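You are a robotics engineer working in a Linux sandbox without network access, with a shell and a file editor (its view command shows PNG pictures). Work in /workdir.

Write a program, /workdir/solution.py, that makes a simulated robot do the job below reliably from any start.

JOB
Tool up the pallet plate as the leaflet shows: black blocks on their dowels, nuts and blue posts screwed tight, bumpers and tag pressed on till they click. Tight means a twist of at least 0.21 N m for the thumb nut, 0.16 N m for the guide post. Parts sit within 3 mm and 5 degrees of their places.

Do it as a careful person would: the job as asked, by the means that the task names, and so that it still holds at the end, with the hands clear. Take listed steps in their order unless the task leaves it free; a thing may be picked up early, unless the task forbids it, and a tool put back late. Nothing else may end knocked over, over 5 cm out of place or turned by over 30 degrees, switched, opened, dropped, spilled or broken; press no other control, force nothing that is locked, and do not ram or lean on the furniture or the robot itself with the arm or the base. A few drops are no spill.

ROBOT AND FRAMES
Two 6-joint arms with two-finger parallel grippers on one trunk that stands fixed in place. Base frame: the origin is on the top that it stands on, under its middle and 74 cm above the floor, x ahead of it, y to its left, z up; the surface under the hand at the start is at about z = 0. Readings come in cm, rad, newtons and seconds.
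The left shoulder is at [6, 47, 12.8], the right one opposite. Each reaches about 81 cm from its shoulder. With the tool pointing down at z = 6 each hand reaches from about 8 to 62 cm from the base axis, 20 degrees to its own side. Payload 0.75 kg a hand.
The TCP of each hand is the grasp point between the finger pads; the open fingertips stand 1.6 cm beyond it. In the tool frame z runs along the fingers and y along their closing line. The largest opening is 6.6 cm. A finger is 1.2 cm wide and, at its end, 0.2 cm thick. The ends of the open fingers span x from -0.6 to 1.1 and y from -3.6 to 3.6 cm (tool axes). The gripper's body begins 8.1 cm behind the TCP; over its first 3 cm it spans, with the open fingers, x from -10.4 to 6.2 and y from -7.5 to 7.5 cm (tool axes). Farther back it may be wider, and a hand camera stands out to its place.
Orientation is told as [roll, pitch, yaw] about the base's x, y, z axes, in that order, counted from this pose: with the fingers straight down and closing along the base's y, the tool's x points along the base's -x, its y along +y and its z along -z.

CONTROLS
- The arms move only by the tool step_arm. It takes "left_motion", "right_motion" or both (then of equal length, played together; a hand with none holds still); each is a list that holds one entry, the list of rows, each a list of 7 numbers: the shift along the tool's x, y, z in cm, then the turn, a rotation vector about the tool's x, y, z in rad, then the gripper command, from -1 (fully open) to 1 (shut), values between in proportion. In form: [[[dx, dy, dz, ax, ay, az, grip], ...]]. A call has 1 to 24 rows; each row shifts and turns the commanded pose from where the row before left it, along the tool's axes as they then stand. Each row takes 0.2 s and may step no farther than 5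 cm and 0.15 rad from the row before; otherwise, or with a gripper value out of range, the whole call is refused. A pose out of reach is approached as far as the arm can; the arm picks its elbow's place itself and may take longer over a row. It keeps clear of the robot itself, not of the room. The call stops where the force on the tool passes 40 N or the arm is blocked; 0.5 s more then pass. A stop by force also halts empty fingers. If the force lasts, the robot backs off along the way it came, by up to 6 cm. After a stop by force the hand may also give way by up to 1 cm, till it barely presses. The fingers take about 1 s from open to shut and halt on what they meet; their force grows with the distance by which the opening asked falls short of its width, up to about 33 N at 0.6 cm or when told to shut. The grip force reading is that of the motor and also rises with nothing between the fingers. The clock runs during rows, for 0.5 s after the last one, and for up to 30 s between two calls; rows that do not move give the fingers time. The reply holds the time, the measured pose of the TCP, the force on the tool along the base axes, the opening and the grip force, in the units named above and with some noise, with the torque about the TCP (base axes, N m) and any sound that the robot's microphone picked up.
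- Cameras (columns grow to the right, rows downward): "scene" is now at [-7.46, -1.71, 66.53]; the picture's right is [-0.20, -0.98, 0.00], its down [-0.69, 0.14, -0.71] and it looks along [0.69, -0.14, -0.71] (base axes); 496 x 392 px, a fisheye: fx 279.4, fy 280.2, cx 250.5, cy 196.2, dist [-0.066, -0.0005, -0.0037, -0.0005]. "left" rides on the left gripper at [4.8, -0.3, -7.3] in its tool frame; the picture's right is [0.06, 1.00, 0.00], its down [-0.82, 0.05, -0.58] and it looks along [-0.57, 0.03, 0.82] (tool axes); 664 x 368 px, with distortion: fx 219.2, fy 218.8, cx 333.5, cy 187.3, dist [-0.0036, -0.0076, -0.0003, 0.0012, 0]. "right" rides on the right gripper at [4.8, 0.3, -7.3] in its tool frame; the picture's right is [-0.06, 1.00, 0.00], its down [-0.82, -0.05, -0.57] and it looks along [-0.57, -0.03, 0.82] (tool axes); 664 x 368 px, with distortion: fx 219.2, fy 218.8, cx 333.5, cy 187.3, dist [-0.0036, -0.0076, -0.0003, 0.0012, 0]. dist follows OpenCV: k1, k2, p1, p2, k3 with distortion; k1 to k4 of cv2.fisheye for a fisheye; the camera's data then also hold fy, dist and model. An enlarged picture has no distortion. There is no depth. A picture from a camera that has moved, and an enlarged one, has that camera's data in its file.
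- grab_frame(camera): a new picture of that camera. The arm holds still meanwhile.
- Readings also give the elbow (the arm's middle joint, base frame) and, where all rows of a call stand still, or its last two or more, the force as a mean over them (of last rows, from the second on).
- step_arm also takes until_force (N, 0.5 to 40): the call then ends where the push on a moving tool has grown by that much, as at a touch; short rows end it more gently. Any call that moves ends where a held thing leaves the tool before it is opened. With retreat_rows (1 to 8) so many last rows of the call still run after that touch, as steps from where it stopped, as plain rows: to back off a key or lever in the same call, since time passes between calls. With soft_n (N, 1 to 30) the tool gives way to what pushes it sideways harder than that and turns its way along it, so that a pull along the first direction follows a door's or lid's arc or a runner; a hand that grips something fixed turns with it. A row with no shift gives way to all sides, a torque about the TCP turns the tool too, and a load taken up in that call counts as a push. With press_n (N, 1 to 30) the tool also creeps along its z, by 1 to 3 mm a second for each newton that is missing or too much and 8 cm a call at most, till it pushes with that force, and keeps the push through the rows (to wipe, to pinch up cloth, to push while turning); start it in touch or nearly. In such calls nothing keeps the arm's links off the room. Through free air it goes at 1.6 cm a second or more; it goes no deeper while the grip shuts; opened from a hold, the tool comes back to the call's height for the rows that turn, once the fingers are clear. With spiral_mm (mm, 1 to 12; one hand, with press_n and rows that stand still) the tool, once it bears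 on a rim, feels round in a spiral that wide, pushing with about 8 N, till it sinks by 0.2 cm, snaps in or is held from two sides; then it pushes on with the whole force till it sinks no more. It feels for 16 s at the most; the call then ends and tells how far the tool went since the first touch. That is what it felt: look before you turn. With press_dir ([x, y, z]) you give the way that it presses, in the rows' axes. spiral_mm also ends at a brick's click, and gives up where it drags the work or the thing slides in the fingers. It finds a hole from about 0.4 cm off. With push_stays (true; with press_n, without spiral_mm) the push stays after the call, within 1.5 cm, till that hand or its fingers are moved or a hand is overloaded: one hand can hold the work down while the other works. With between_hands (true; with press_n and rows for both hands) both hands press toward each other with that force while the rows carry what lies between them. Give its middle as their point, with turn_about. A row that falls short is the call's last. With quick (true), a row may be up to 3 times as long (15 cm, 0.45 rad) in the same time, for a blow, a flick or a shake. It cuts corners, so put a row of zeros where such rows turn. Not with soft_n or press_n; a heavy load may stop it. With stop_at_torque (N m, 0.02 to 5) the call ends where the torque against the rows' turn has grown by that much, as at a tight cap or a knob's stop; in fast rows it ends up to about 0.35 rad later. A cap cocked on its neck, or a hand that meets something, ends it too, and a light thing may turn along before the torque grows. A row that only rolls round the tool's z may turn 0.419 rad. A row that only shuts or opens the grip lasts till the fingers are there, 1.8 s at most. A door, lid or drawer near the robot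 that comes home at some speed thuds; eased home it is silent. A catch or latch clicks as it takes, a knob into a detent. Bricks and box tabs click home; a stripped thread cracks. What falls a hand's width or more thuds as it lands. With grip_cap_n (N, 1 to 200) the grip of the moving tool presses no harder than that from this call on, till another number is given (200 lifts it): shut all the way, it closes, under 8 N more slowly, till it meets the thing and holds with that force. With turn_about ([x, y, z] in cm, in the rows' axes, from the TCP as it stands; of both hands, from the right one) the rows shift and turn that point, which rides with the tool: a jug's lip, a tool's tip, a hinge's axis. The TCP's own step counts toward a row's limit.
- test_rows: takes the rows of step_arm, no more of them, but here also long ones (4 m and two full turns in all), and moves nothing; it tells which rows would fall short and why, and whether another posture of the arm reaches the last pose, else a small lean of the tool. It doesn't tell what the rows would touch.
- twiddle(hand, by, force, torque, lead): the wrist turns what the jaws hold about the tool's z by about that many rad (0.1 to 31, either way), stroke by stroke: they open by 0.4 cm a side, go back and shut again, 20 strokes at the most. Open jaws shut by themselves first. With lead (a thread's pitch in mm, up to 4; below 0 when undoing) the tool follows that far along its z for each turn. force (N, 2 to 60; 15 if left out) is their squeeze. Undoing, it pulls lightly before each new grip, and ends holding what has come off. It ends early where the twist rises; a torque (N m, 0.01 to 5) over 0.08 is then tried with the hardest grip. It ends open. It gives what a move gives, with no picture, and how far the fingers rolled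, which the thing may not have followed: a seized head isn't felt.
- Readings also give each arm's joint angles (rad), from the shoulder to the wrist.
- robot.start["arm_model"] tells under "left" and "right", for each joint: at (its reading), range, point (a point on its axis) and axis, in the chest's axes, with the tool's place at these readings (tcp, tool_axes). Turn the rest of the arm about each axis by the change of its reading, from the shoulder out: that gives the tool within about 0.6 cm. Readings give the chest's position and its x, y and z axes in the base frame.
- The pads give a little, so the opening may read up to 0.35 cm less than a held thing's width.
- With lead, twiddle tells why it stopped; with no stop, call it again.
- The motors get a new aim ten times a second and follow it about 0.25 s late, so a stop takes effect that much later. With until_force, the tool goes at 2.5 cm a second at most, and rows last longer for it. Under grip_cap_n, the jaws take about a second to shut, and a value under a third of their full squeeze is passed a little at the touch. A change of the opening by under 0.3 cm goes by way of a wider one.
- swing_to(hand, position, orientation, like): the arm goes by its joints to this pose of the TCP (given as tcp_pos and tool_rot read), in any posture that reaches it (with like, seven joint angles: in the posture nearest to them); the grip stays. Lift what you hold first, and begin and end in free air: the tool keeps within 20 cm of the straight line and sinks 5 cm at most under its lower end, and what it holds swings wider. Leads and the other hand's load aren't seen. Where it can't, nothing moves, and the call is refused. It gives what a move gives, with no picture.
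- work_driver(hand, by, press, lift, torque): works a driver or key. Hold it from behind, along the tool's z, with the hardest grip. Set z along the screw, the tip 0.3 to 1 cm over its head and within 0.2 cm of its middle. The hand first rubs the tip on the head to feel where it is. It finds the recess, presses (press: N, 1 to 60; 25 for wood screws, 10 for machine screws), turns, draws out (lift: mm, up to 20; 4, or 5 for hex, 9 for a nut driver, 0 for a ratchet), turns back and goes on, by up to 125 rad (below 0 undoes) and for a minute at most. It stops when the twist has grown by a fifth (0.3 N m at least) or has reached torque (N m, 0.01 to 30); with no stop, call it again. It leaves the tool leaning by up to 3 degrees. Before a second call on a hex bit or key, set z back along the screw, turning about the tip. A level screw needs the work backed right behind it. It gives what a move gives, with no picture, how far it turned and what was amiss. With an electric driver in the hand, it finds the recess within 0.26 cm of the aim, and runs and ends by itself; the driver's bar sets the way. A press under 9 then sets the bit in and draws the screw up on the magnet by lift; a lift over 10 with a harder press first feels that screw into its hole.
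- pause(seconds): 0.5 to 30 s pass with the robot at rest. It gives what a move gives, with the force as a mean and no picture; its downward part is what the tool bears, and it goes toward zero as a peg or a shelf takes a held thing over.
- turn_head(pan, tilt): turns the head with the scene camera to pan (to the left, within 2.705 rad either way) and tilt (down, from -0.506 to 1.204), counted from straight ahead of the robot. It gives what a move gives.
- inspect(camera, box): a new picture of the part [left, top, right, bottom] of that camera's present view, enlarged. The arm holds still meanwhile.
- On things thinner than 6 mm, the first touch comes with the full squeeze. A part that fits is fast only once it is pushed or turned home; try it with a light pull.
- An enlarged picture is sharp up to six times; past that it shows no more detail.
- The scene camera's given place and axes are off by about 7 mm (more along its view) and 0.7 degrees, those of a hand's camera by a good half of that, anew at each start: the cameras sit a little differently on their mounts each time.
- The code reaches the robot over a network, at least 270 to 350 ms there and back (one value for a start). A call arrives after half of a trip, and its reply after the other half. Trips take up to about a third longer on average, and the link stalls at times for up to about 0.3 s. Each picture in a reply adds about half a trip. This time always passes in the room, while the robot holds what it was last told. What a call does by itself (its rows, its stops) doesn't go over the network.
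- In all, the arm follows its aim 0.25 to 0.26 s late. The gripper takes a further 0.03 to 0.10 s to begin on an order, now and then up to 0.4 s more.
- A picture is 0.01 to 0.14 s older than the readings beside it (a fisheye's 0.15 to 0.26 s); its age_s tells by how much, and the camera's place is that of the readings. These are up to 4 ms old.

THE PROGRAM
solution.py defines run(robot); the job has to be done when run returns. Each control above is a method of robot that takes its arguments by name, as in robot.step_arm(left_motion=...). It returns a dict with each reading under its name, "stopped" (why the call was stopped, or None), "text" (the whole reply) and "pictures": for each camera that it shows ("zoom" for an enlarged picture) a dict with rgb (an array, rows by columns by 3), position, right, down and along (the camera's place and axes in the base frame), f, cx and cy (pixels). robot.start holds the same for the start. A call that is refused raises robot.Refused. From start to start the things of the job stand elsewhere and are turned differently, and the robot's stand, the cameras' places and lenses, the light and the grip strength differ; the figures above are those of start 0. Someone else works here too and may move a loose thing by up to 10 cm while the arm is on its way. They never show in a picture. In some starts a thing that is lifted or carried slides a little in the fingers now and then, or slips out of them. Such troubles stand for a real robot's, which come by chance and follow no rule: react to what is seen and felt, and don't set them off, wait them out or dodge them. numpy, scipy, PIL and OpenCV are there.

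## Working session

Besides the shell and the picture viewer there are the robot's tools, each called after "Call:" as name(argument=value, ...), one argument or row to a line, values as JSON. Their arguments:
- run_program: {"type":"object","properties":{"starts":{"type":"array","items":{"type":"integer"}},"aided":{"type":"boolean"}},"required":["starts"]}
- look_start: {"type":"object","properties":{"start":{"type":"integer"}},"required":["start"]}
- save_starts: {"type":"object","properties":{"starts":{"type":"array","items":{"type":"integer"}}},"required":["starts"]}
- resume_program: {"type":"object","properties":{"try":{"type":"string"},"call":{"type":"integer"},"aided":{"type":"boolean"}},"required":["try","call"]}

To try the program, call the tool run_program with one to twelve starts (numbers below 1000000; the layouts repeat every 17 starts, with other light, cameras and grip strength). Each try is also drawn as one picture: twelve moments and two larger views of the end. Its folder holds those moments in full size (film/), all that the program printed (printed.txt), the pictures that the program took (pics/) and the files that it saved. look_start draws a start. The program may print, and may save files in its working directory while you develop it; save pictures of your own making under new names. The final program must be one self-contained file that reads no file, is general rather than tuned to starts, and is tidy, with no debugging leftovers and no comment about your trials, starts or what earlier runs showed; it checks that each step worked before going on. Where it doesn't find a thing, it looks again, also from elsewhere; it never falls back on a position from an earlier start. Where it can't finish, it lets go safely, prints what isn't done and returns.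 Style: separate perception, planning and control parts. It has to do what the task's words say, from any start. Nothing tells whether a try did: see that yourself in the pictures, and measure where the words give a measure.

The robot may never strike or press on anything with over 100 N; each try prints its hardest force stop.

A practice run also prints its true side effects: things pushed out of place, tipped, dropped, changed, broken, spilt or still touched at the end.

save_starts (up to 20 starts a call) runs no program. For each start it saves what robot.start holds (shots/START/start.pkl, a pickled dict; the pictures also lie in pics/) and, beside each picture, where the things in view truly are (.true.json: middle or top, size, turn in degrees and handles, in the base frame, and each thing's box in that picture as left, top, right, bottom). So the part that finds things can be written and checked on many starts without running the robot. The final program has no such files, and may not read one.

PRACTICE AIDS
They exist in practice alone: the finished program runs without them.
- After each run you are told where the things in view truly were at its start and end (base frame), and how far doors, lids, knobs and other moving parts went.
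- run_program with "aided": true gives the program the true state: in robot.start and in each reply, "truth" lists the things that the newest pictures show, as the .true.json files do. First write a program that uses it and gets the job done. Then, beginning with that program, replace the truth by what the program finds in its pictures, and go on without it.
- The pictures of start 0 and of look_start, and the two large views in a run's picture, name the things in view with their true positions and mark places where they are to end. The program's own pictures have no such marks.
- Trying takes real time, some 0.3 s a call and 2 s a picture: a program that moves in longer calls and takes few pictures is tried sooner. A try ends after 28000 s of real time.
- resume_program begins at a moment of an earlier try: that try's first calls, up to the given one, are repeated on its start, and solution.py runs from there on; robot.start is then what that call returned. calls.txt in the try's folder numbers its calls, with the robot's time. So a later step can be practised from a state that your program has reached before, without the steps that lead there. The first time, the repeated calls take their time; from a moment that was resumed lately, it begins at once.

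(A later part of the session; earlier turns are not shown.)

Call:
run_program(
  starts=[110,111,112,113,114,115,116,117,118,119,120,121],
)

```text
start 110: the program ran to its end; ended at 1594 s after 933 calls; force stops 0; side effects: none; picture: runs/033_start110/film.png
truly, at the start (base frame, cm): long nest bar middle [4.8, 15.0, 1.1], turned -72.0 degrees; locating pin middle [47.1, 10.8, 2.2], turned -6.0 degrees; low stop block middle [37.2, -44.5, 1.8], turned 48.0 degrees; short nest bar middle [43.6, 33.0, 1.1], turned 10.0 degrees; locating pin middle [21.6, 25.8, 2.2], turned -12.0 degrees; low stop block middle [39.9, -33.7, 1.8], turned 44.0 degrees; tall rest block middle [39.1, -23.2, 4.8], turned 95.0 degrees; thumb nut middle [3.5, -9.8, 0.8], turned 29.0 degrees; thumb nut middle [10.9, 35.6, 0.8], turned 23.0 degrees; guide post middle [32.5, -30.4, 7.7], turned -90.0 degrees; guide post middle [32.5, -37.6, 7.7], turned -90.0 degrees; corner bumper middle [20.6, -27.5, 1.0], turned 83.0 degrees; corner bumper middle [39.1, -14.7, 1.0], turned -48.0 degrees; corner bumper middle [30.6, -51.1, 1.0], turned 43.0 degrees; corner bumper middle [5.8, -30.3, 1.0], turned 115.0 degrees; data tag middle [9.9, 25.1, 0.6], turned -132.0 degrees
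truly, at the end (base frame, cm): long nest bar middle [24.5, 7.2, 2.3], turned -90.0 degrees; locating pin middle [28.9, -0.2, 4.0], turned -97.0 degrees; low stop block middle [32.1, -15.5, 3.0], turned 90.0 degrees; short nest bar middle [24.5, -0.2, 2.3], turned -90.0 degrees; locating pin middle [19.0, 7.2, 4.0], turned -42.0 degrees; low stop block middle [16.9, -15.5, 3.0], turned -90.0 degrees; tall rest block middle [24.5, -17.5, 6.0], turned 0.0 degrees; thumb nut middle [24.5, 7.2, 4.1], turned -147.0 degrees; thumb nut middle [24.5, -0.2, 4.1], turned -108.0 degrees; guide post middle [21.2, -8.5, 8.1], turned 36.0 degrees; guide post middle [27.8, -8.5, 8.1], turned -114.0 degrees; corner bumper middle [32.9, -22.4, 2.2], turned 23.0 degrees; corner bumper middle [16.1, -22.4, 2.2], turned 11.0 degrees; corner bumper middle [16.1, 12.4, 2.2], turned -95.0 degrees; corner bumper middle [32.9, 12.4, 2.2], turned 162.0 degrees; data tag middle [16.6, -4.7, 1.8], turned 122.0 degrees
The tag has clicked home.
The bumper has clicked home.
The bumper has clicked home.
The bumper has clicked home.
The bumper has clicked home.
The long bar is in its place.
The short bar is in its place.
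The nut is tightened to 0.27 N m.
A setback: it is not seen in its place.
The nut is tightened to 0.40 N m.
The nut is in its place.
The nut is tightened to 0.34 N m.
The nut is in its place.
The pin is in its place.
The pin is in its place.
The low block is in its place.
The low block is in its place.
The tall block is in its place.
The post is tightened to 0.28 N m.
The post is in its place.
The post is tightened to 0.27 N m.
The post is in its place.
The plate is tooled up, and all parts are seen in their places.

start 111: the program ran to its end; ended at 1299 s after 785 calls; force stops 0; side effects: none; picture: runs/033_start111/film.png
truly, at the start (base frame, cm): long nest bar middle [40.3, 47.6, 1.1], turned -96.0 degrees; locating pin middle [43.3, 32.4, 2.2], turned 124.0 degrees; low stop block middle [47.2, -30.6, 1.8], turned -73.0 degrees; short nest bar middle [8.1, 30.1, 1.1], turned -73.0 degrees; locating pin middle [46.0, -3.4, 2.2], turned 77.0 degrees; low stop block middle [8.7, -33.9, 1.8], turned 16.0 degrees; tall rest block middle [12.5, -19.6, 4.8], turned -18.0 degrees; thumb nut middle [49.1, 38.6, 0.8], turned 42.0 degrees; thumb nut middle [24.2, 21.3, 0.8], turned 12.0 degrees; guide post middle [37.5, -30.4, 7.7], turned -90.0 degrees; guide post middle [37.5, -37.6, 7.7], turned -90.0 degrees; corner bumper middle [22.8, -34.3, 1.0], turned 142.0 degrees; corner bumper middle [27.9, -57.9, 1.0], turned -176.0 degrees; corner bumper middle [16.2, -38.1, 1.0], turned -42.0 degrees; corner bumper middle [17.9, -30.7, 1.0], turned 50.0 degrees; data tag middle [16.1, 37.9, 0.6], turned -122.0 degrees
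truly, at the end (base frame, cm): long nest bar middle [29.5, 7.2, 2.3], turned -90.0 degrees; locating pin middle [24.0, 7.3, 4.0], turned 4.0 degrees; low stop block middle [37.1, -15.5, 3.0], turned 90.0 degrees; short nest bar middle [29.5, -0.2, 2.3], turned -90.0 degrees; locating pin middle [34.0, -0.2, 4.0], turned 34.0 degrees; low stop block middle [21.9, -15.5, 3.0], turned -90.0 degrees; tall rest block middle [29.5, -17.5, 6.0], turned 0.0 degrees; thumb nut middle [29.5, -0.2, 4.1], turned -13.0 degrees; thumb nut middle [29.5, 7.2, 4.1], turned -38.0 degrees; guide post middle [26.2, -8.5, 8.1], turned -82.0 degrees; guide post middle [32.8, -8.5, 8.1], turned -120.0 degrees; corner bumper middle [21.1, 12.4, 2.2], turned 43.0 degrees; corner bumper middle [37.9, 12.4, 2.2], turned -131.0 degrees; corner bumper middle [21.1, -22.4, 2.2], turned -177.0 degrees; corner bumper middle [37.9, -22.4, 2.2], turned 140.0 degrees; data tag middle [21.6, -4.7, 1.8], turned 103.0 degrees
The tag has clicked home.
The bumper has clicked home.
The bumper has clicked home.
The bumper has clicked home.
The bumper has clicked home.
The long bar is in its place.
The short bar is in its place.
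The nut is tightened to 0.33 N m.
The nut is in its place.
The nut is tightened to 0.46 N m.
The nut is in its place.
The pin is in its place.
The pin is in its place.
The low block is in its place.
The low block is in its place.
The tall block is in its place.
The post is tightened to 0.31 N m.
The post is in its place.
The post is tightened to 0.26 N m.
The post is in its place.
The plate is tooled up, and all parts are seen in their places.

start 112: the program ran to its end; ended at 1367 s after 834 calls; force stops 0; side effects: none; picture: runs/033_start112/film.png
truly, at the start (base frame, cm): long nest bar middle [27.8, 27.2, 1.1], turned -34.0 degrees; low stop block middle [6.2, -21.0, 1.8], turned 58.0 degrees; short nest bar middle [25.1, 42.0, 1.1], turned 89.0 degrees; low stop block middle [29.5, -36.0, 1.8], turned 48.0 degrees; tall rest block middle [43.1, -27.0, 4.8], turned -98.0 degrees; thumb nut middle [8.3, 2.0, 0.8], turned 156.0 degrees; thumb nut middle [44.1, 10.3, 0.8], turned 78.0 degrees; guide post middle [37.5, -30.4, 7.7], turned -90.0 degrees; guide post middle [37.5, -37.6, 7.7], turned -90.0 degrees; corner bumper middle [28.8, -27.7, 1.0], turned 9.0 degrees; corner bumper middle [22.3, -28.1, 1.0], turned -96.0 degrees; corner bumper middle [23.1, -54.3, 1.0], turned 63.0 degrees; corner bumper middle [22.8, -49.0, 1.0], turned 42.0 degrees; data tag middle [12.2, 27.2, 0.6], turned -24.0 degrees; leaflet middle [58.0, -6.0, 13.3], turned -91.0 degrees
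truly, at the end (base frame, cm): long nest bar middle [29.5, 7.1, 2.3], turned -90.0 degrees; locating pin middle [24.0, 7.1, 4.0], turned -125.0 degrees; low stop block middle [37.1, -15.5, 3.0], turned 90.0 degrees; short nest bar middle [29.5, -0.2, 2.3], turned -90.0 degrees; locating pin middle [33.9, -0.1, 4.0], turned -24.0 degrees; low stop block middle [21.9, -15.5, 3.0], turned 91.0 degrees; tall rest block middle [29.5, -17.5, 6.0], turned -180.0 degrees; thumb nut middle [29.5, -0.2, 4.1], turned 135.0 degrees; thumb nut middle [29.5, 7.2, 4.1], turned 132.0 degrees; guide post middle [26.2, -8.5, 8.1], turned -105.0 degrees; guide post middle [32.8, -8.5, 8.1], turned -120.0 degrees; corner bumper middle [21.1, -22.4, 2.2], turned 175.0 degrees; corner bumper middle [37.9, 12.4, 2.2], turned -51.0 degrees; corner bumper middle [21.1, 12.4, 2.2], turned 153.0 degrees; corner bumper middle [37.9, -22.4, 2.2], turned 117.0 degrees; data tag middle [21.6, -4.7, 1.8], turned -129.0 degrees
The tag has clicked home.
The bumper has clicked home.
The bumper has clicked home.
The bumper has clicked home.
The bumper has clicked home.
A setback: it is not where it was seen.
The long bar is in its place.
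The short bar is in its place.
The nut is tightened to 0.30 N m.
The nut is in its place.
The nut is tightened to 0.37 N m.
The nut is in its place.
The pin is in its place.
The pin is in its place.
The low block is in its place.
The low block is in its place.
The tall block is in its place.
The post is tightened to 0.39 N m.
The post is in its place.
The post is tightened to 0.40 N m.
The post is in its place.
The plate is tooled up, and all parts are seen in their places.

start 113: the program ran to its end; ended at 1231 s after 775 calls; force stops 0; side effects: none; picture: runs/033_start113/film.png
truly, at the start (base frame, cm): long nest bar middle [6.2, 30.3, 1.1], turned 49.0 degrees; low stop block middle [14.4, -1.4, 1.8], turned -159.0 degrees; short nest bar middle [32.1, 53.4, 1.1], turned 55.0 degrees; locating pin middle [42.7, 5.2, 2.2], turned -123.0 degrees; low stop block middle [27.9, -47.8, 1.8], turned -140.0 degrees; tall rest block middle [55.8, -29.7, 4.8], turned 47.0 degrees; thumb nut middle [47.5, 34.6, 0.8], turned 142.0 degrees; thumb nut middle [21.0, 45.2, 0.8], turned -20.0 degrees; guide post middle [37.5, -20.4, 7.7], turned -90.0 degrees; guide post middle [37.5, -27.6, 7.7], turned -90.0 degrees; corner bumper middle [19.2, -19.6, 1.0], turned -142.0 degrees; corner bumper middle [43.4, -29.8, 1.0], turned 59.0 degrees; corner bumper middle [13.9, -36.7, 1.0], turned 88.0 degrees; corner bumper middle [15.1, -11.7, 1.0], turned -37.0 degrees; data tag middle [29.0, 40.0, 0.6], turned -81.0 degrees; leaflet middle [60.4, -0.7, 13.3], turned -86.0 degrees
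truly, at the end (base frame, cm): long nest bar middle [29.5, 17.2, 2.3], turned -90.0 degrees; locating pin middle [24.0, 17.2, 4.0], turned 111.0 degrees; low stop block middle [21.9, -5.5, 3.0], turned -90.0 degrees; short nest bar middle [29.5, 9.8, 2.3], turned -90.0 degrees; locating pin middle [33.9, 9.7, 4.0], turned -123.0 degrees; low stop block middle [37.1, -5.5, 3.0], turned -90.0 degrees; tall rest block middle [29.5, -7.5, 6.0], turned 180.0 degrees; thumb nut middle [29.5, 17.2, 4.1], turned 43.0 degrees; thumb nut middle [29.5, 9.8, 4.1], turned -75.0 degrees; guide post middle [26.2, 1.5, 8.1], turned -114.0 degrees; guide post middle [32.8, 1.5, 8.1], turned -116.0 degrees; corner bumper middle [21.1, 22.4, 2.2], turned 127.0 degrees; corner bumper middle [37.9, -12.4, 2.2], turned 162.0 degrees; corner bumper middle [21.1, -12.4, 2.2], turned -165.0 degrees; corner bumper middle [37.9, 22.4, 2.2], turned -52.0 degrees; data tag middle [21.6, 5.3, 1.8], turned 167.0 degrees
A setback: it is not where it was seen.
The tag has clicked home.
The bumper has clicked home.
The bumper has clicked home.
The bumper has clicked home.
The bumper has clicked home.
The long bar is in its place.
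The short bar is in its place.
The nut is tightened to 0.34 N m.
The nut is in its place.
The nut is tightened to 0.41 N m.
The nut is in its place.
The pin is in its place.
The pin is in its place.
The low block is in its place.
The low block is in its place.
The tall block is in its place.
The post is tightened to 0.26 N m.
The post is in its place.
The post is tightened to 0.31 N m.
The post is in its place.
The plate is tooled up, and all parts are seen in their places.

start 114: the program ran to its end; ended at 1299 s after 787 calls; force stops 0; side effects: none; picture: runs/033_start114/film.png
truly, at the start (base frame, cm): long nest bar middle [54.4, 27.2, 1.1], turned -170.0 degrees; locating pin middle [43.2, 5.9, 2.2], turned 58.0 degrees; low stop block middle [22.3, -28.7, 1.8], turned -129.0 degrees; short nest bar middle [24.5, 34.5, 1.1], turned 8.0 degrees; locating pin middle [26.6, 20.2, 2.2], turned -38.0 degrees; low stop block middle [52.9, -41.6, 1.8], turned 163.0 degrees; tall rest block middle [6.7, -8.9, 4.8], turned 157.0 degrees; thumb nut middle [31.6, 19.1, 0.8], turned -162.0 degrees; thumb nut middle [36.9, 43.8, 0.8], turned -174.0 degrees; guide post middle [37.5, -30.4, 7.7], turned -90.0 degrees; guide post middle [37.5, -37.6, 7.7], turned -90.0 degrees; corner bumper middle [17.8, -43.4, 1.0], turned 87.0 degrees; corner bumper middle [20.2, -39.0, 1.0], turned 81.0 degrees; corner bumper middle [26.1, -43.1, 1.0], turned 177.0 degrees; corner bumper middle [43.4, -25.0, 1.0], turned -178.0 degrees; data tag middle [2.6, 10.8, 0.6], turned 66.0 degrees
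truly, at the end (base frame, cm): long nest bar middle [29.5, 7.2, 2.3], turned -90.0 degrees; locating pin middle [33.9, -0.2, 4.0], turned 74.0 degrees; low stop block middle [37.1, -15.5, 3.0], turned -90.0 degrees; short nest bar middle [29.5, -0.2, 2.3], turned -90.0 degrees; locating pin middle [24.0, 7.1, 4.0], turned -68.0 degrees; low stop block middle [21.9, -15.5, 3.0], turned -90.0 degrees; tall rest block middle [29.5, -17.5, 6.0], turned -180.0 degrees; thumb nut middle [29.5, -0.2, 4.1], turned 147.0 degrees; thumb nut middle [29.5, 7.2, 4.1], turned 76.0 degrees; guide post middle [32.8, -8.5, 8.1], turned 0.0 degrees; guide post middle [26.2, -8.5, 8.1], turned -90.0 degrees; corner bumper middle [21.1, -22.4, 2.2], turned -17.0 degrees; corner bumper middle [21.1, 12.4, 2.2], turned -69.0 degrees; corner bumper middle [37.9, 12.4, 2.2], turned 176.0 degrees; corner bumper middle [37.9, -22.4, 2.2], turned 167.0 degrees; data tag middle [21.6, -4.7, 1.8], turned 20.0 degrees
The tag has clicked home.
The bumper has clicked home.
The bumper has clicked home.
The bumper has clicked home.
The bumper has clicked home.
The long bar is in its place.
The short bar is in its place.
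The nut is tightened to 0.34 N m.
The nut is in its place.
The nut is tightened to 0.30 N m.
The nut is in its place.
The pin is in its place.
The pin is in its place.
The low block is in its place.
The low block is in its place.
The tall block is in its place.
The post is tightened to 0.53 N m.
The post is in its place.
The post is tightened to 0.42 N m.
The post is in its place.
The plate is tooled up, and all parts are seen in their places.

start 115: the program ran to its end; ended at 1287 s after 776 calls; force stops 0; side effects: none; picture: runs/033_start115/film.png
truly, at the start (base frame, cm): long nest bar middle [23.3, 30.4, 1.1], turned -81.0 degrees; locating pin middle [18.7, 16.2, 2.2], turned 118.0 degrees; low stop block middle [6.2, 9.9, 1.8], turned 172.0 degrees; short nest bar middle [53.0, 40.2, 1.1], turned 17.0 degrees; locating pin middle [21.5, 46.9, 2.2], turned 155.0 degrees; low stop block middle [20.3, -28.1, 1.8], turned 114.0 degrees; tall rest block middle [38.5, -37.0, 4.8], turned -106.0 degrees; thumb nut middle [41.1, 46.3, 0.8], turned -27.0 degrees; thumb nut middle [41.0, 27.2, 0.8], turned 2.0 degrees; guide post middle [37.5, -20.4, 7.7], turned -90.0 degrees; guide post middle [37.5, -27.6, 7.7], turned -90.0 degrees; corner bumper middle [4.3, -26.3, 1.0], turned -169.0 degrees; corner bumper middle [26.0, -26.0, 1.0], turned 108.0 degrees; corner bumper middle [13.0, -32.4, 1.0], turned 32.0 degrees; corner bumper middle [25.1, -20.3, 1.0], turned 13.0 degrees; data tag middle [22.6, 37.7, 0.6], turned 80.0 degrees
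truly, at the end (base frame, cm): long nest bar middle [29.5, 17.2, 2.3], turned -90.0 degrees; locating pin middle [33.9, 9.9, 4.0], turned 102.0 degrees; low stop block middle [21.9, -5.5, 3.0], turned -90.0 degrees; short nest bar middle [29.5, 9.8, 2.3], turned -89.0 degrees; locating pin middle [24.0, 17.3, 4.0], turned 65.0 degrees; low stop block middle [37.1, -5.5, 3.0], turned 90.0 degrees; tall rest block middle [29.5, -7.5, 6.0], turned -180.0 degrees; thumb nut middle [29.5, 17.2, 4.1], turned -95.0 degrees; thumb nut middle [29.5, 9.8, 4.1], turned 41.0 degrees; guide post middle [26.2, 1.5, 8.1], turned 15.0 degrees; guide post middle [32.8, 1.5, 8.1], turned -119.0 degrees; corner bumper middle [21.1, 22.4, 2.2], turned 43.0 degrees; corner bumper middle [21.1, -12.4, 2.2], turned 78.0 degrees; corner bumper middle [37.9, -12.4, 2.2], turned 13.0 degrees; corner bumper middle [37.9, 22.4, 2.2], turned -148.0 degrees; data tag middle [21.6, 5.3, 1.8], turned -39.0 degrees
The tag has clicked home.
The bumper has clicked home.
The bumper has clicked home.
The bumper has clicked home.
The bumper has clicked home.
The long bar is in its place.
The short bar is in its place.
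The nut is tightened to 0.36 N m.
The nut is in its place.
The nut is tightened to 0.31 N m.
The nut is in its place.
The pin is in its place.
The pin is in its place.
The low block is in its place.
The low block is in its place.
The tall block is in its place.
The post is tightened to 0.41 N m.
The post is in its place.
The post is tightened to 0.32 N m.
The post is in its place.
The plate is tooled up, and all parts are seen in their places.

start 116: the program ran to its end; ended at 565 s after 366 calls; force stops 0; side effects: none; picture: runs/033_start116/film.png
truly, at the start (base frame, cm): long nest bar middle [16.3, 22.5, 1.1], turned -161.0 degrees; locating pin middle [29.0, 20.4, 2.2], turned 150.0 degrees; low stop block middle [33.6, -44.4, 1.8], turned 127.0 degrees; short nest bar middle [9.5, 2.7, 1.1], turned 10.0 degrees; locating pin middle [32.4, 21.8, 2.2], turned -82.0 degrees; low stop block middle [45.1, -46.4, 1.8], turned -22.0 degrees; tall rest block middle [10.2, -14.4, 4.8], turned 105.0 degrees; thumb nut middle [19.0, 40.2, 0.8], turned 52.0 degrees; thumb nut middle [32.7, 40.4, 0.8], turned -98.0 degrees; guide post middle [37.5, -30.4, 7.7], turned -90.0 degrees; guide post middle [37.5, -37.6, 7.7], turned -90.0 degrees; corner bumper middle [53.2, -31.1, 1.0], turned -151.0 degrees; corner bumper middle [4.7, -21.9, 1.0], turned 93.0 degrees; corner bumper middle [20.0, -31.1, 1.0], turned -34.0 degrees; corner bumper middle [20.2, -47.6, 1.0], turned -161.0 degrees; data tag middle [30.6, 29.1, 0.6], turned -99.0 degrees
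truly, at the end (base frame, cm): long nest bar middle [29.5, 7.2, 2.3], turned -90.0 degrees; locating pin middle [29.0, 20.4, 2.2], turned 150.0 degrees; low stop block middle [33.6, -44.4, 1.8], turned 127.0 degrees; short nest bar middle [9.5, 2.7, 1.1], turned 10.0 degrees; locating pin middle [32.4, 21.8, 2.2], turned -82.0 degrees; low stop block middle [45.1, -46.4, 1.8], turned -22.0 degrees; tall rest block middle [4.9, -16.3, 4.8], turned -179.0 degrees; thumb nut middle [19.0, 40.2, 0.8], turned 52.0 degrees; thumb nut middle [32.7, 40.4, 0.8], turned -98.0 degrees; guide post middle [37.5, -30.4, 7.7], turned -90.0 degrees; guide post middle [37.5, -37.6, 7.7], turned -90.0 degrees; corner bumper middle [37.9, 12.4, 2.2], turned -167.0 degrees; corner bumper middle [37.9, -22.4, 2.2], turned -72.0 degrees; corner bumper middle [21.1, 12.4, 2.2], turned -155.0 degrees; corner bumper middle [21.1, -22.4, 2.2], turned 3.0 degrees; data tag middle [21.6, -4.7, 1.8], turned 111.0 degrees
The tag has clicked home.
The bumper has clicked home.
The bumper has clicked home.
The bumper has clicked home.
The bumper has clicked home.
The long bar is in its place.
A setback: it is harder to get at than it seemed.
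A setback: no hand can take it.
A setback: no hand can take it.
A setback: no hand can take it.
A setback: no hand can take it.
A setback: no hand can take it.
A setback: no hand can take it.
A setback: no hand can take it.
A setback: no hand can take it.
A setback: no hand can take it.
Not done: short bar, nut, nut, pin, pin, low block, low block, tall block, post, post.

start 117: the program ran to its end; ended at 1212 s after 757 calls; force stops 0; side effects: none; picture: runs/033_start117/film.png
truly, at the start (base frame, cm): long nest bar middle [24.5, 46.8, 1.1], turned -21.0 degrees; locating pin middle [41.5, 40.9, 2.2], turned 89.0 degrees; low stop block middle [7.8, -13.7, 1.8], turned 43.0 degrees; short nest bar middle [12.3, 26.7, 1.1], turned 161.0 degrees; locating pin middle [31.6, 26.4, 2.2], turned 18.0 degrees; low stop block middle [59.4, -26.3, 1.8], turned 135.0 degrees; tall rest block middle [13.0, 0.5, 4.8], turned 102.0 degrees; thumb nut middle [23.2, 24.1, 0.8], turned 166.0 degrees; guide post middle [37.5, -25.4, 7.7], turned -90.0 degrees; guide post middle [37.5, -32.6, 7.7], turned -90.0 degrees; corner bumper middle [24.2, -36.9, 1.0], turned -142.0 degrees; corner bumper middle [52.7, -22.6, 1.0], turned 29.0 degrees; corner bumper middle [9.4, -23.2, 1.0], turned -151.0 degrees; corner bumper middle [19.5, -45.3, 1.0], turned 72.0 degrees; data tag middle [26.4, 35.1, 0.6], turned -31.0 degrees; leaflet middle [58.6, 3.2, 13.3], turned -93.0 degrees
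truly, at the end (base frame, cm): long nest bar middle [29.5, 12.2, 2.3], turned -90.0 degrees; locating pin middle [24.0, 12.2, 4.0], turned 29.0 degrees; low stop block middle [37.1, -10.5, 3.0], turned -90.0 degrees; short nest bar middle [29.5, 4.8, 2.3], turned -90.0 degrees; locating pin middle [33.9, 4.8, 4.0], turned 47.0 degrees; low stop block middle [21.9, -10.5, 3.0], turned -90.0 degrees; tall rest block middle [29.5, -12.5, 6.0], turned 0.0 degrees; thumb nut middle [29.5, 4.8, 4.1], turned 172.0 degrees; thumb nut middle [29.5, 12.2, 4.1], turned 157.0 degrees; guide post middle [26.2, -3.5, 8.1], turned -103.0 degrees; guide post middle [32.8, -3.5, 8.1], turned -111.0 degrees; corner bumper middle [21.1, 17.4, 2.2], turned 23.0 degrees; corner bumper middle [21.1, -17.4, 2.2], turned 120.0 degrees; corner bumper middle [37.9, 17.4, 2.2], turned -120.0 degrees; corner bumper middle [37.9, -17.4, 2.2], turned 147.0 degrees; data tag middle [21.6, 0.3, 1.8], turned 179.0 degrees
The tag has clicked home.
The bumper has clicked home.
The bumper has clicked home.
The bumper has clicked home.
The bumper has clicked home.
The long bar is in its place.
The short bar is in its place.
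The nut is tightened to 0.31 N m.
The nut is in its place.
The nut is tightened to 0.39 N m.
The nut is in its place.
The pin is in its place.
The pin is in its place.
The low block is in its place.
The low block is in its place.
The tall block is in its place.
The post is tightened to 0.32 N m.
The post is in its place.
The post is tightened to 0.31 N m.
The post is in its place.
The plate is tooled up, and all parts are seen in their places.

start 118: the program ran to its end; ended at 1973 s after 1269 calls; force stops 0; side effects: none; picture: runs/033_start118/film.png
truly, at the start (base frame, cm): long nest bar middle [43.0, 15.1, 1.1], turned 178.0 degrees; locating pin middle [15.4, 15.0, 2.2], turned 48.0 degrees; low stop block middle [20.6, -46.2, 1.8], turned -63.0 degrees; short nest bar middle [14.5, 30.4, 1.1], turned 49.0 degrees; locating pin middle [33.4, 58.8, 2.2], turned 103.0 degrees; low stop block middle [15.4, -9.6, 1.8], turned -174.0 degrees; tall rest block middle [49.3, -28.3, 4.8], turned 5.0 degrees; thumb nut middle [32.5, 29.8, 0.8], turned -123.0 degrees; thumb nut middle [28.4, 55.0, 0.8], turned 114.0 degrees; guide post middle [37.5, -20.4, 7.7], turned -90.0 degrees; guide post middle [37.5, -27.6, 7.7], turned -90.0 degrees; corner bumper middle [0.4, -10.1, 1.0], turned -78.0 degrees; corner bumper middle [48.2, -36.5, 1.0], turned -146.0 degrees; corner bumper middle [23.8, -21.2, 1.0], turned -38.0 degrees; corner bumper middle [31.7, -23.2, 1.0], turned 8.0 degrees; data tag middle [31.0, 44.6, 0.6], turned 179.0 degrees
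truly, at the end (base frame, cm): long nest bar middle [29.5, 17.2, 2.3], turned -90.0 degrees; locating pin middle [33.9, 9.8, 4.0], turned 140.0 degrees; low stop block middle [21.9, -5.5, 3.0], turned 91.0 degrees; short nest bar middle [29.5, 9.8, 2.3], turned -90.0 degrees; locating pin middle [24.0, 17.3, 4.0], turned -14.0 degrees; low stop block middle [37.1, -5.5, 3.0], turned -90.0 degrees; tall rest block middle [29.5, -7.5, 6.0], turned 0.0 degrees; thumb nut middle [29.5, 9.8, 4.1], turned -158.0 degrees; thumb nut middle [29.5, 17.2, 4.1], turned 1.0 degrees; guide post middle [26.2, 1.5, 8.1], turned 18.0 degrees; guide post middle [32.8, 1.5, 8.1], turned -111.0 degrees; corner bumper middle [37.9, -12.4, 2.2], turned 74.0 degrees; corner bumper middle [21.1, 22.4, 2.2], turned 155.0 degrees; corner bumper middle [37.9, 22.4, 2.2], turned -97.0 degrees; corner bumper middle [21.1, -12.4, 2.2], turned 119.0 degrees; data tag middle [21.6, 5.3, 1.8], turned 0.0 degrees
The tag has clicked home.
The bumper has clicked home.
The bumper has clicked home.
The bumper has clicked home.
The bumper has clicked home.
The long bar is in its place.
The short bar is in its place.
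The nut is tightened to 0.36 N m.
The nut is in its place.
The nut is tightened to 0.39 N m.
The nut is in its place.
The pin is in its place.
The pin is in its place.
The low block is in its place.
The low block is in its place.
A setback: it does not go onto its seat.
A setback: it does not go onto its seat.
The tall block is in its place.
The post is tightened to 0.24 N m.
The post is in its place.
The post is tightened to 0.31 N m.
The post is in its place.
The plate is tooled up, and all parts are seen in their places.

start 119: the program ran to its end; ended at 1855 s after 1074 calls; force stops 0; side effects: none; picture: runs/033_start119/film.png
truly, at the start (base frame, cm): long nest bar middle [11.1, -3.2, 1.1], turned -165.0 degrees; locating pin middle [11.9, 34.6, 2.2], turned 131.0 degrees; low stop block middle [19.8, -51.9, 1.8], turned 21.0 degrees; short nest bar middle [24.2, 27.8, 1.1], turned -94.0 degrees; locating pin middle [50.7, 19.7, 2.2], turned -44.0 degrees; low stop block middle [29.0, -49.3, 1.8], turned -167.0 degrees; tall rest block middle [14.8, -19.4, 4.8], turned 83.0 degrees; thumb nut middle [13.6, 21.6, 0.8], turned 3.0 degrees; thumb nut middle [32.7, 37.8, 0.8], turned 32.0 degrees; guide post middle [37.5, -30.4, 7.7], turned -90.0 degrees; guide post middle [37.5, -37.6, 7.7], turned -90.0 degrees; corner bumper middle [26.0, -36.5, 1.0], turned 146.0 degrees; corner bumper middle [20.8, -28.0, 1.0], turned -56.0 degrees; corner bumper middle [29.4, -27.1, 1.0], turned -55.0 degrees; data tag middle [41.1, 36.3, 0.6], turned 96.0 degrees; leaflet middle [52.8, -5.3, 13.3], turned -97.0 degrees
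truly, at the end (base frame, cm): long nest bar middle [29.5, 7.2, 2.3], turned -90.0 degrees; locating pin middle [24.0, 7.2, 4.0], turned 101.0 degrees; low stop block middle [21.9, -15.5, 3.0], turned 90.0 degrees; short nest bar middle [29.5, -0.2, 2.3], turned -90.0 degrees; locating pin middle [33.9, -0.2, 4.0], turned -103.0 degrees; low stop block middle [37.1, -15.5, 3.0], turned -90.0 degrees; tall rest block middle [29.5, -17.5, 6.0], turned 0.0 degrees; thumb nut middle [29.5, 7.2, 4.1], turned -32.0 degrees; thumb nut middle [29.5, -0.2, 4.1], turned 6.0 degrees; guide post middle [26.2, -8.5, 8.1], turned -102.0 degrees; guide post middle [32.8, -8.5, 8.1], turned -119.0 degrees; corner bumper middle [37.9, 12.4, 2.2], turned 41.0 degrees; corner bumper middle [37.9, -22.4, 2.2], turned 65.0 degrees; corner bumper middle [21.1, -22.4, 2.2], turned 126.0 degrees; corner bumper middle [21.1, 12.4, 2.2], turned 80.0 degrees; data tag middle [21.6, -4.7, 1.8], turned -23.0 degrees
The tag has clicked home.
The bumper has clicked home.
The bumper has clicked home.
The bumper has clicked home.
The bumper has clicked home.
The long bar is in its place.
The short bar is in its place.
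The nut is tightened to 0.31 N m.
The nut is in its place.
A setback: the arm was stopped in row 9 (left hand): the held thing left the tool; the commanded pose is now the measured one.
The nut is tightened to 0.33 N m.
The nut is in its place.
The pin is in its place.
The pin is in its place.
The low block is in its place.
The low block is in its place.
The tall block is in its place.
The post is tightened to 0.33 N m.
The post is in its place.
A setback: the arm was stopped in row 9 (right hand): the held thing left the tool; the commanded pose is now the measured one.
The post is tightened to 0.31 N m.
The post is in its place.
The plate is tooled up, and all parts are seen in their places.

start 120: the program ran to its end; ended at 1280 s after 762 calls; force stops 0; side effects: none; picture: runs/033_start120/film.png
truly, at the start (base frame, cm): long nest bar middle [19.2, 24.6, 1.1], turned -65.0 degrees; locating pin middle [36.1, 23.2, 2.2], turned -65.0 degrees; low stop block middle [11.9, -18.5, 1.8], turned -125.0 degrees; short nest bar middle [29.4, 37.5, 1.1], turned 148.0 degrees; low stop block middle [29.3, -33.2, 1.8], turned 109.0 degrees; tall rest block middle [20.0, -40.9, 4.8], turned -156.0 degrees; thumb nut middle [11.6, 7.5, 0.8], turned 0.0 degrees; thumb nut middle [51.6, 39.1, 0.8], turned 62.0 degrees; guide post middle [37.5, -25.4, 7.7], turned -90.0 degrees; guide post middle [37.5, -32.6, 7.7], turned -90.0 degrees; corner bumper middle [17.3, -27.5, 1.0], turned -74.0 degrees; corner bumper middle [43.9, -21.0, 1.0], turned 145.0 degrees; corner bumper middle [7.4, -25.5, 1.0], turned -155.0 degrees; corner bumper middle [46.0, -36.6, 1.0], turned 24.0 degrees; data tag middle [19.2, 38.0, 0.6], turned -39.0 degrees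; leaflet middle [58.6, 1.4, 13.3], turned -93.0 degrees
truly, at the end (base frame, cm): long nest bar middle [29.5, 12.2, 2.3], turned -90.0 degrees; locating pin middle [33.9, 4.8, 4.0], turned 25.0 degrees; low stop block middle [37.1, -10.5, 3.0], turned -90.0 degrees; short nest bar middle [29.5, 4.8, 2.3], turned -90.0 degrees; locating pin middle [24.0, 12.2, 4.0], turned 75.0 degrees; low stop block middle [21.9, -10.5, 3.0], turned 90.0 degrees; tall rest block middle [29.5, -12.5, 6.0], turned -180.0 degrees; thumb nut middle [29.5, 12.2, 4.1], turned -39.0 degrees; thumb nut middle [29.5, 4.8, 4.1], turned 85.0 degrees; guide post middle [26.2, -3.5, 8.1], turned -103.0 degrees; guide post middle [32.8, -3.5, 8.1], turned -114.0 degrees; corner bumper middle [37.9, 17.4, 2.2], turned -119.0 degrees; corner bumper middle [21.1, -17.4, 2.2], turned 12.0 degrees; corner bumper middle [21.1, 17.4, 2.2], turned 51.0 degrees; corner bumper middle [37.9, -17.4, 2.2], turned 72.0 degrees; data tag middle [21.6, 0.3, 1.8], turned 171.0 degrees
The tag has clicked home.
The bumper has clicked home.
The bumper has clicked home.
The bumper has clicked home.
The bumper has clicked home.
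The long bar is in its place.
The short bar is in its place.
The nut is tightened to 0.35 N m.
The nut is in its place.
The nut is tightened to 0.32 N m.
The nut is in its place.
The pin is in its place.
The pin is in its place.
The low block is in its place.
The low block is in its place.
The tall block is in its place.
The post is tightened to 0.36 N m.
The post is in its place.
The post is tightened to 0.33 N m.
The post is in its place.
The plate is tooled up, and all parts are seen in their places.

start 121: the program ran to its end; ended at 1171 s after 735 calls; force stops 0; side effects: none; picture: runs/033_start121/film.png
truly, at the start (base frame, cm): long nest bar middle [21.4, 35.7, 1.1], turned -124.0 degrees; locating pin middle [36.8, 40.8, 2.2], turned 89.0 degrees; low stop block middle [39.0, -44.0, 1.8], turned -88.0 degrees; short nest bar middle [48.0, 41.5, 1.1], turned 81.0 degrees; low stop block middle [13.7, -33.7, 1.8], turned 161.0 degrees; tall rest block middle [12.8, -23.6, 4.8], turned -17.0 degrees; thumb nut middle [36.4, 49.2, 0.8], turned 60.0 degrees; thumb nut middle [40.0, 17.9, 0.8], turned -180.0 degrees; guide post middle [32.5, -20.4, 7.7], turned -90.0 degrees; guide post middle [32.5, -27.6, 7.7], turned -90.0 degrees; corner bumper middle [22.4, -22.3, 1.0], turned 114.0 degrees; corner bumper middle [39.7, -28.3, 1.0], turned 175.0 degrees; corner bumper middle [28.5, -46.4, 1.0], turned -63.0 degrees; corner bumper middle [39.1, -2.1, 1.0], turned -74.0 degrees; data tag middle [23.5, 46.3, 0.6], turned 19.0 degrees; leaflet middle [54.3, 14.1, 13.3], turned -93.0 degrees
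truly, at the end (base frame, cm): long nest bar middle [24.5, 17.2, 2.3], turned -90.0 degrees; locating pin middle [28.9, 9.7, 4.0], turned 73.0 degrees; low stop block middle [32.1, -5.5, 3.0], turned -90.0 degrees; short nest bar middle [24.5, 9.8, 2.3], turned -90.0 degrees; locating pin middle [19.0, 17.3, 4.0], turned 83.0 degrees; low stop block middle [16.9, -5.5, 3.0], turned -90.0 degrees; tall rest block middle [24.5, -7.5, 6.0], turned 180.0 degrees; thumb nut middle [24.5, 17.2, 4.1], turned -53.0 degrees; thumb nut middle [24.5, 9.8, 4.1], turned -66.0 degrees; guide post middle [21.2, 1.5, 8.1], turned -2.0 degrees; guide post middle [27.8, 1.5, 8.1], turned -120.0 degrees; corner bumper middle [16.1, -12.4, 2.2], turned 98.0 degrees; corner bumper middle [32.9, -12.4, 2.2], turned -155.0 degrees; corner bumper middle [16.1, 22.4, 2.2], turned 159.0 degrees; corner bumper middle [32.9, 22.4, 2.2], turned -106.0 degrees; data tag middle [16.6, 5.3, 1.8], turned -147.0 degrees
The tag has clicked home.
The bumper has clicked home.
The bumper has clicked home.
The bumper has clicked home.
The bumper has clicked home.
The long bar is in its place.
The short bar is in its place.
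The nut is tightened to 0.41 N m.
The nut is in its place.
The nut is tightened to 0.34 N m.
The nut is in its place.
The pin is in its place.
The pin is in its place.
The low block is in its place.
The low block is in its place.
The tall block is in its place.
The post is tightened to 0.59 N m.
The post is in its place.
The post is tightened to 0.53 N m.
The post is in its place.
The plate is tooled up, and all parts are seen in their places.
```

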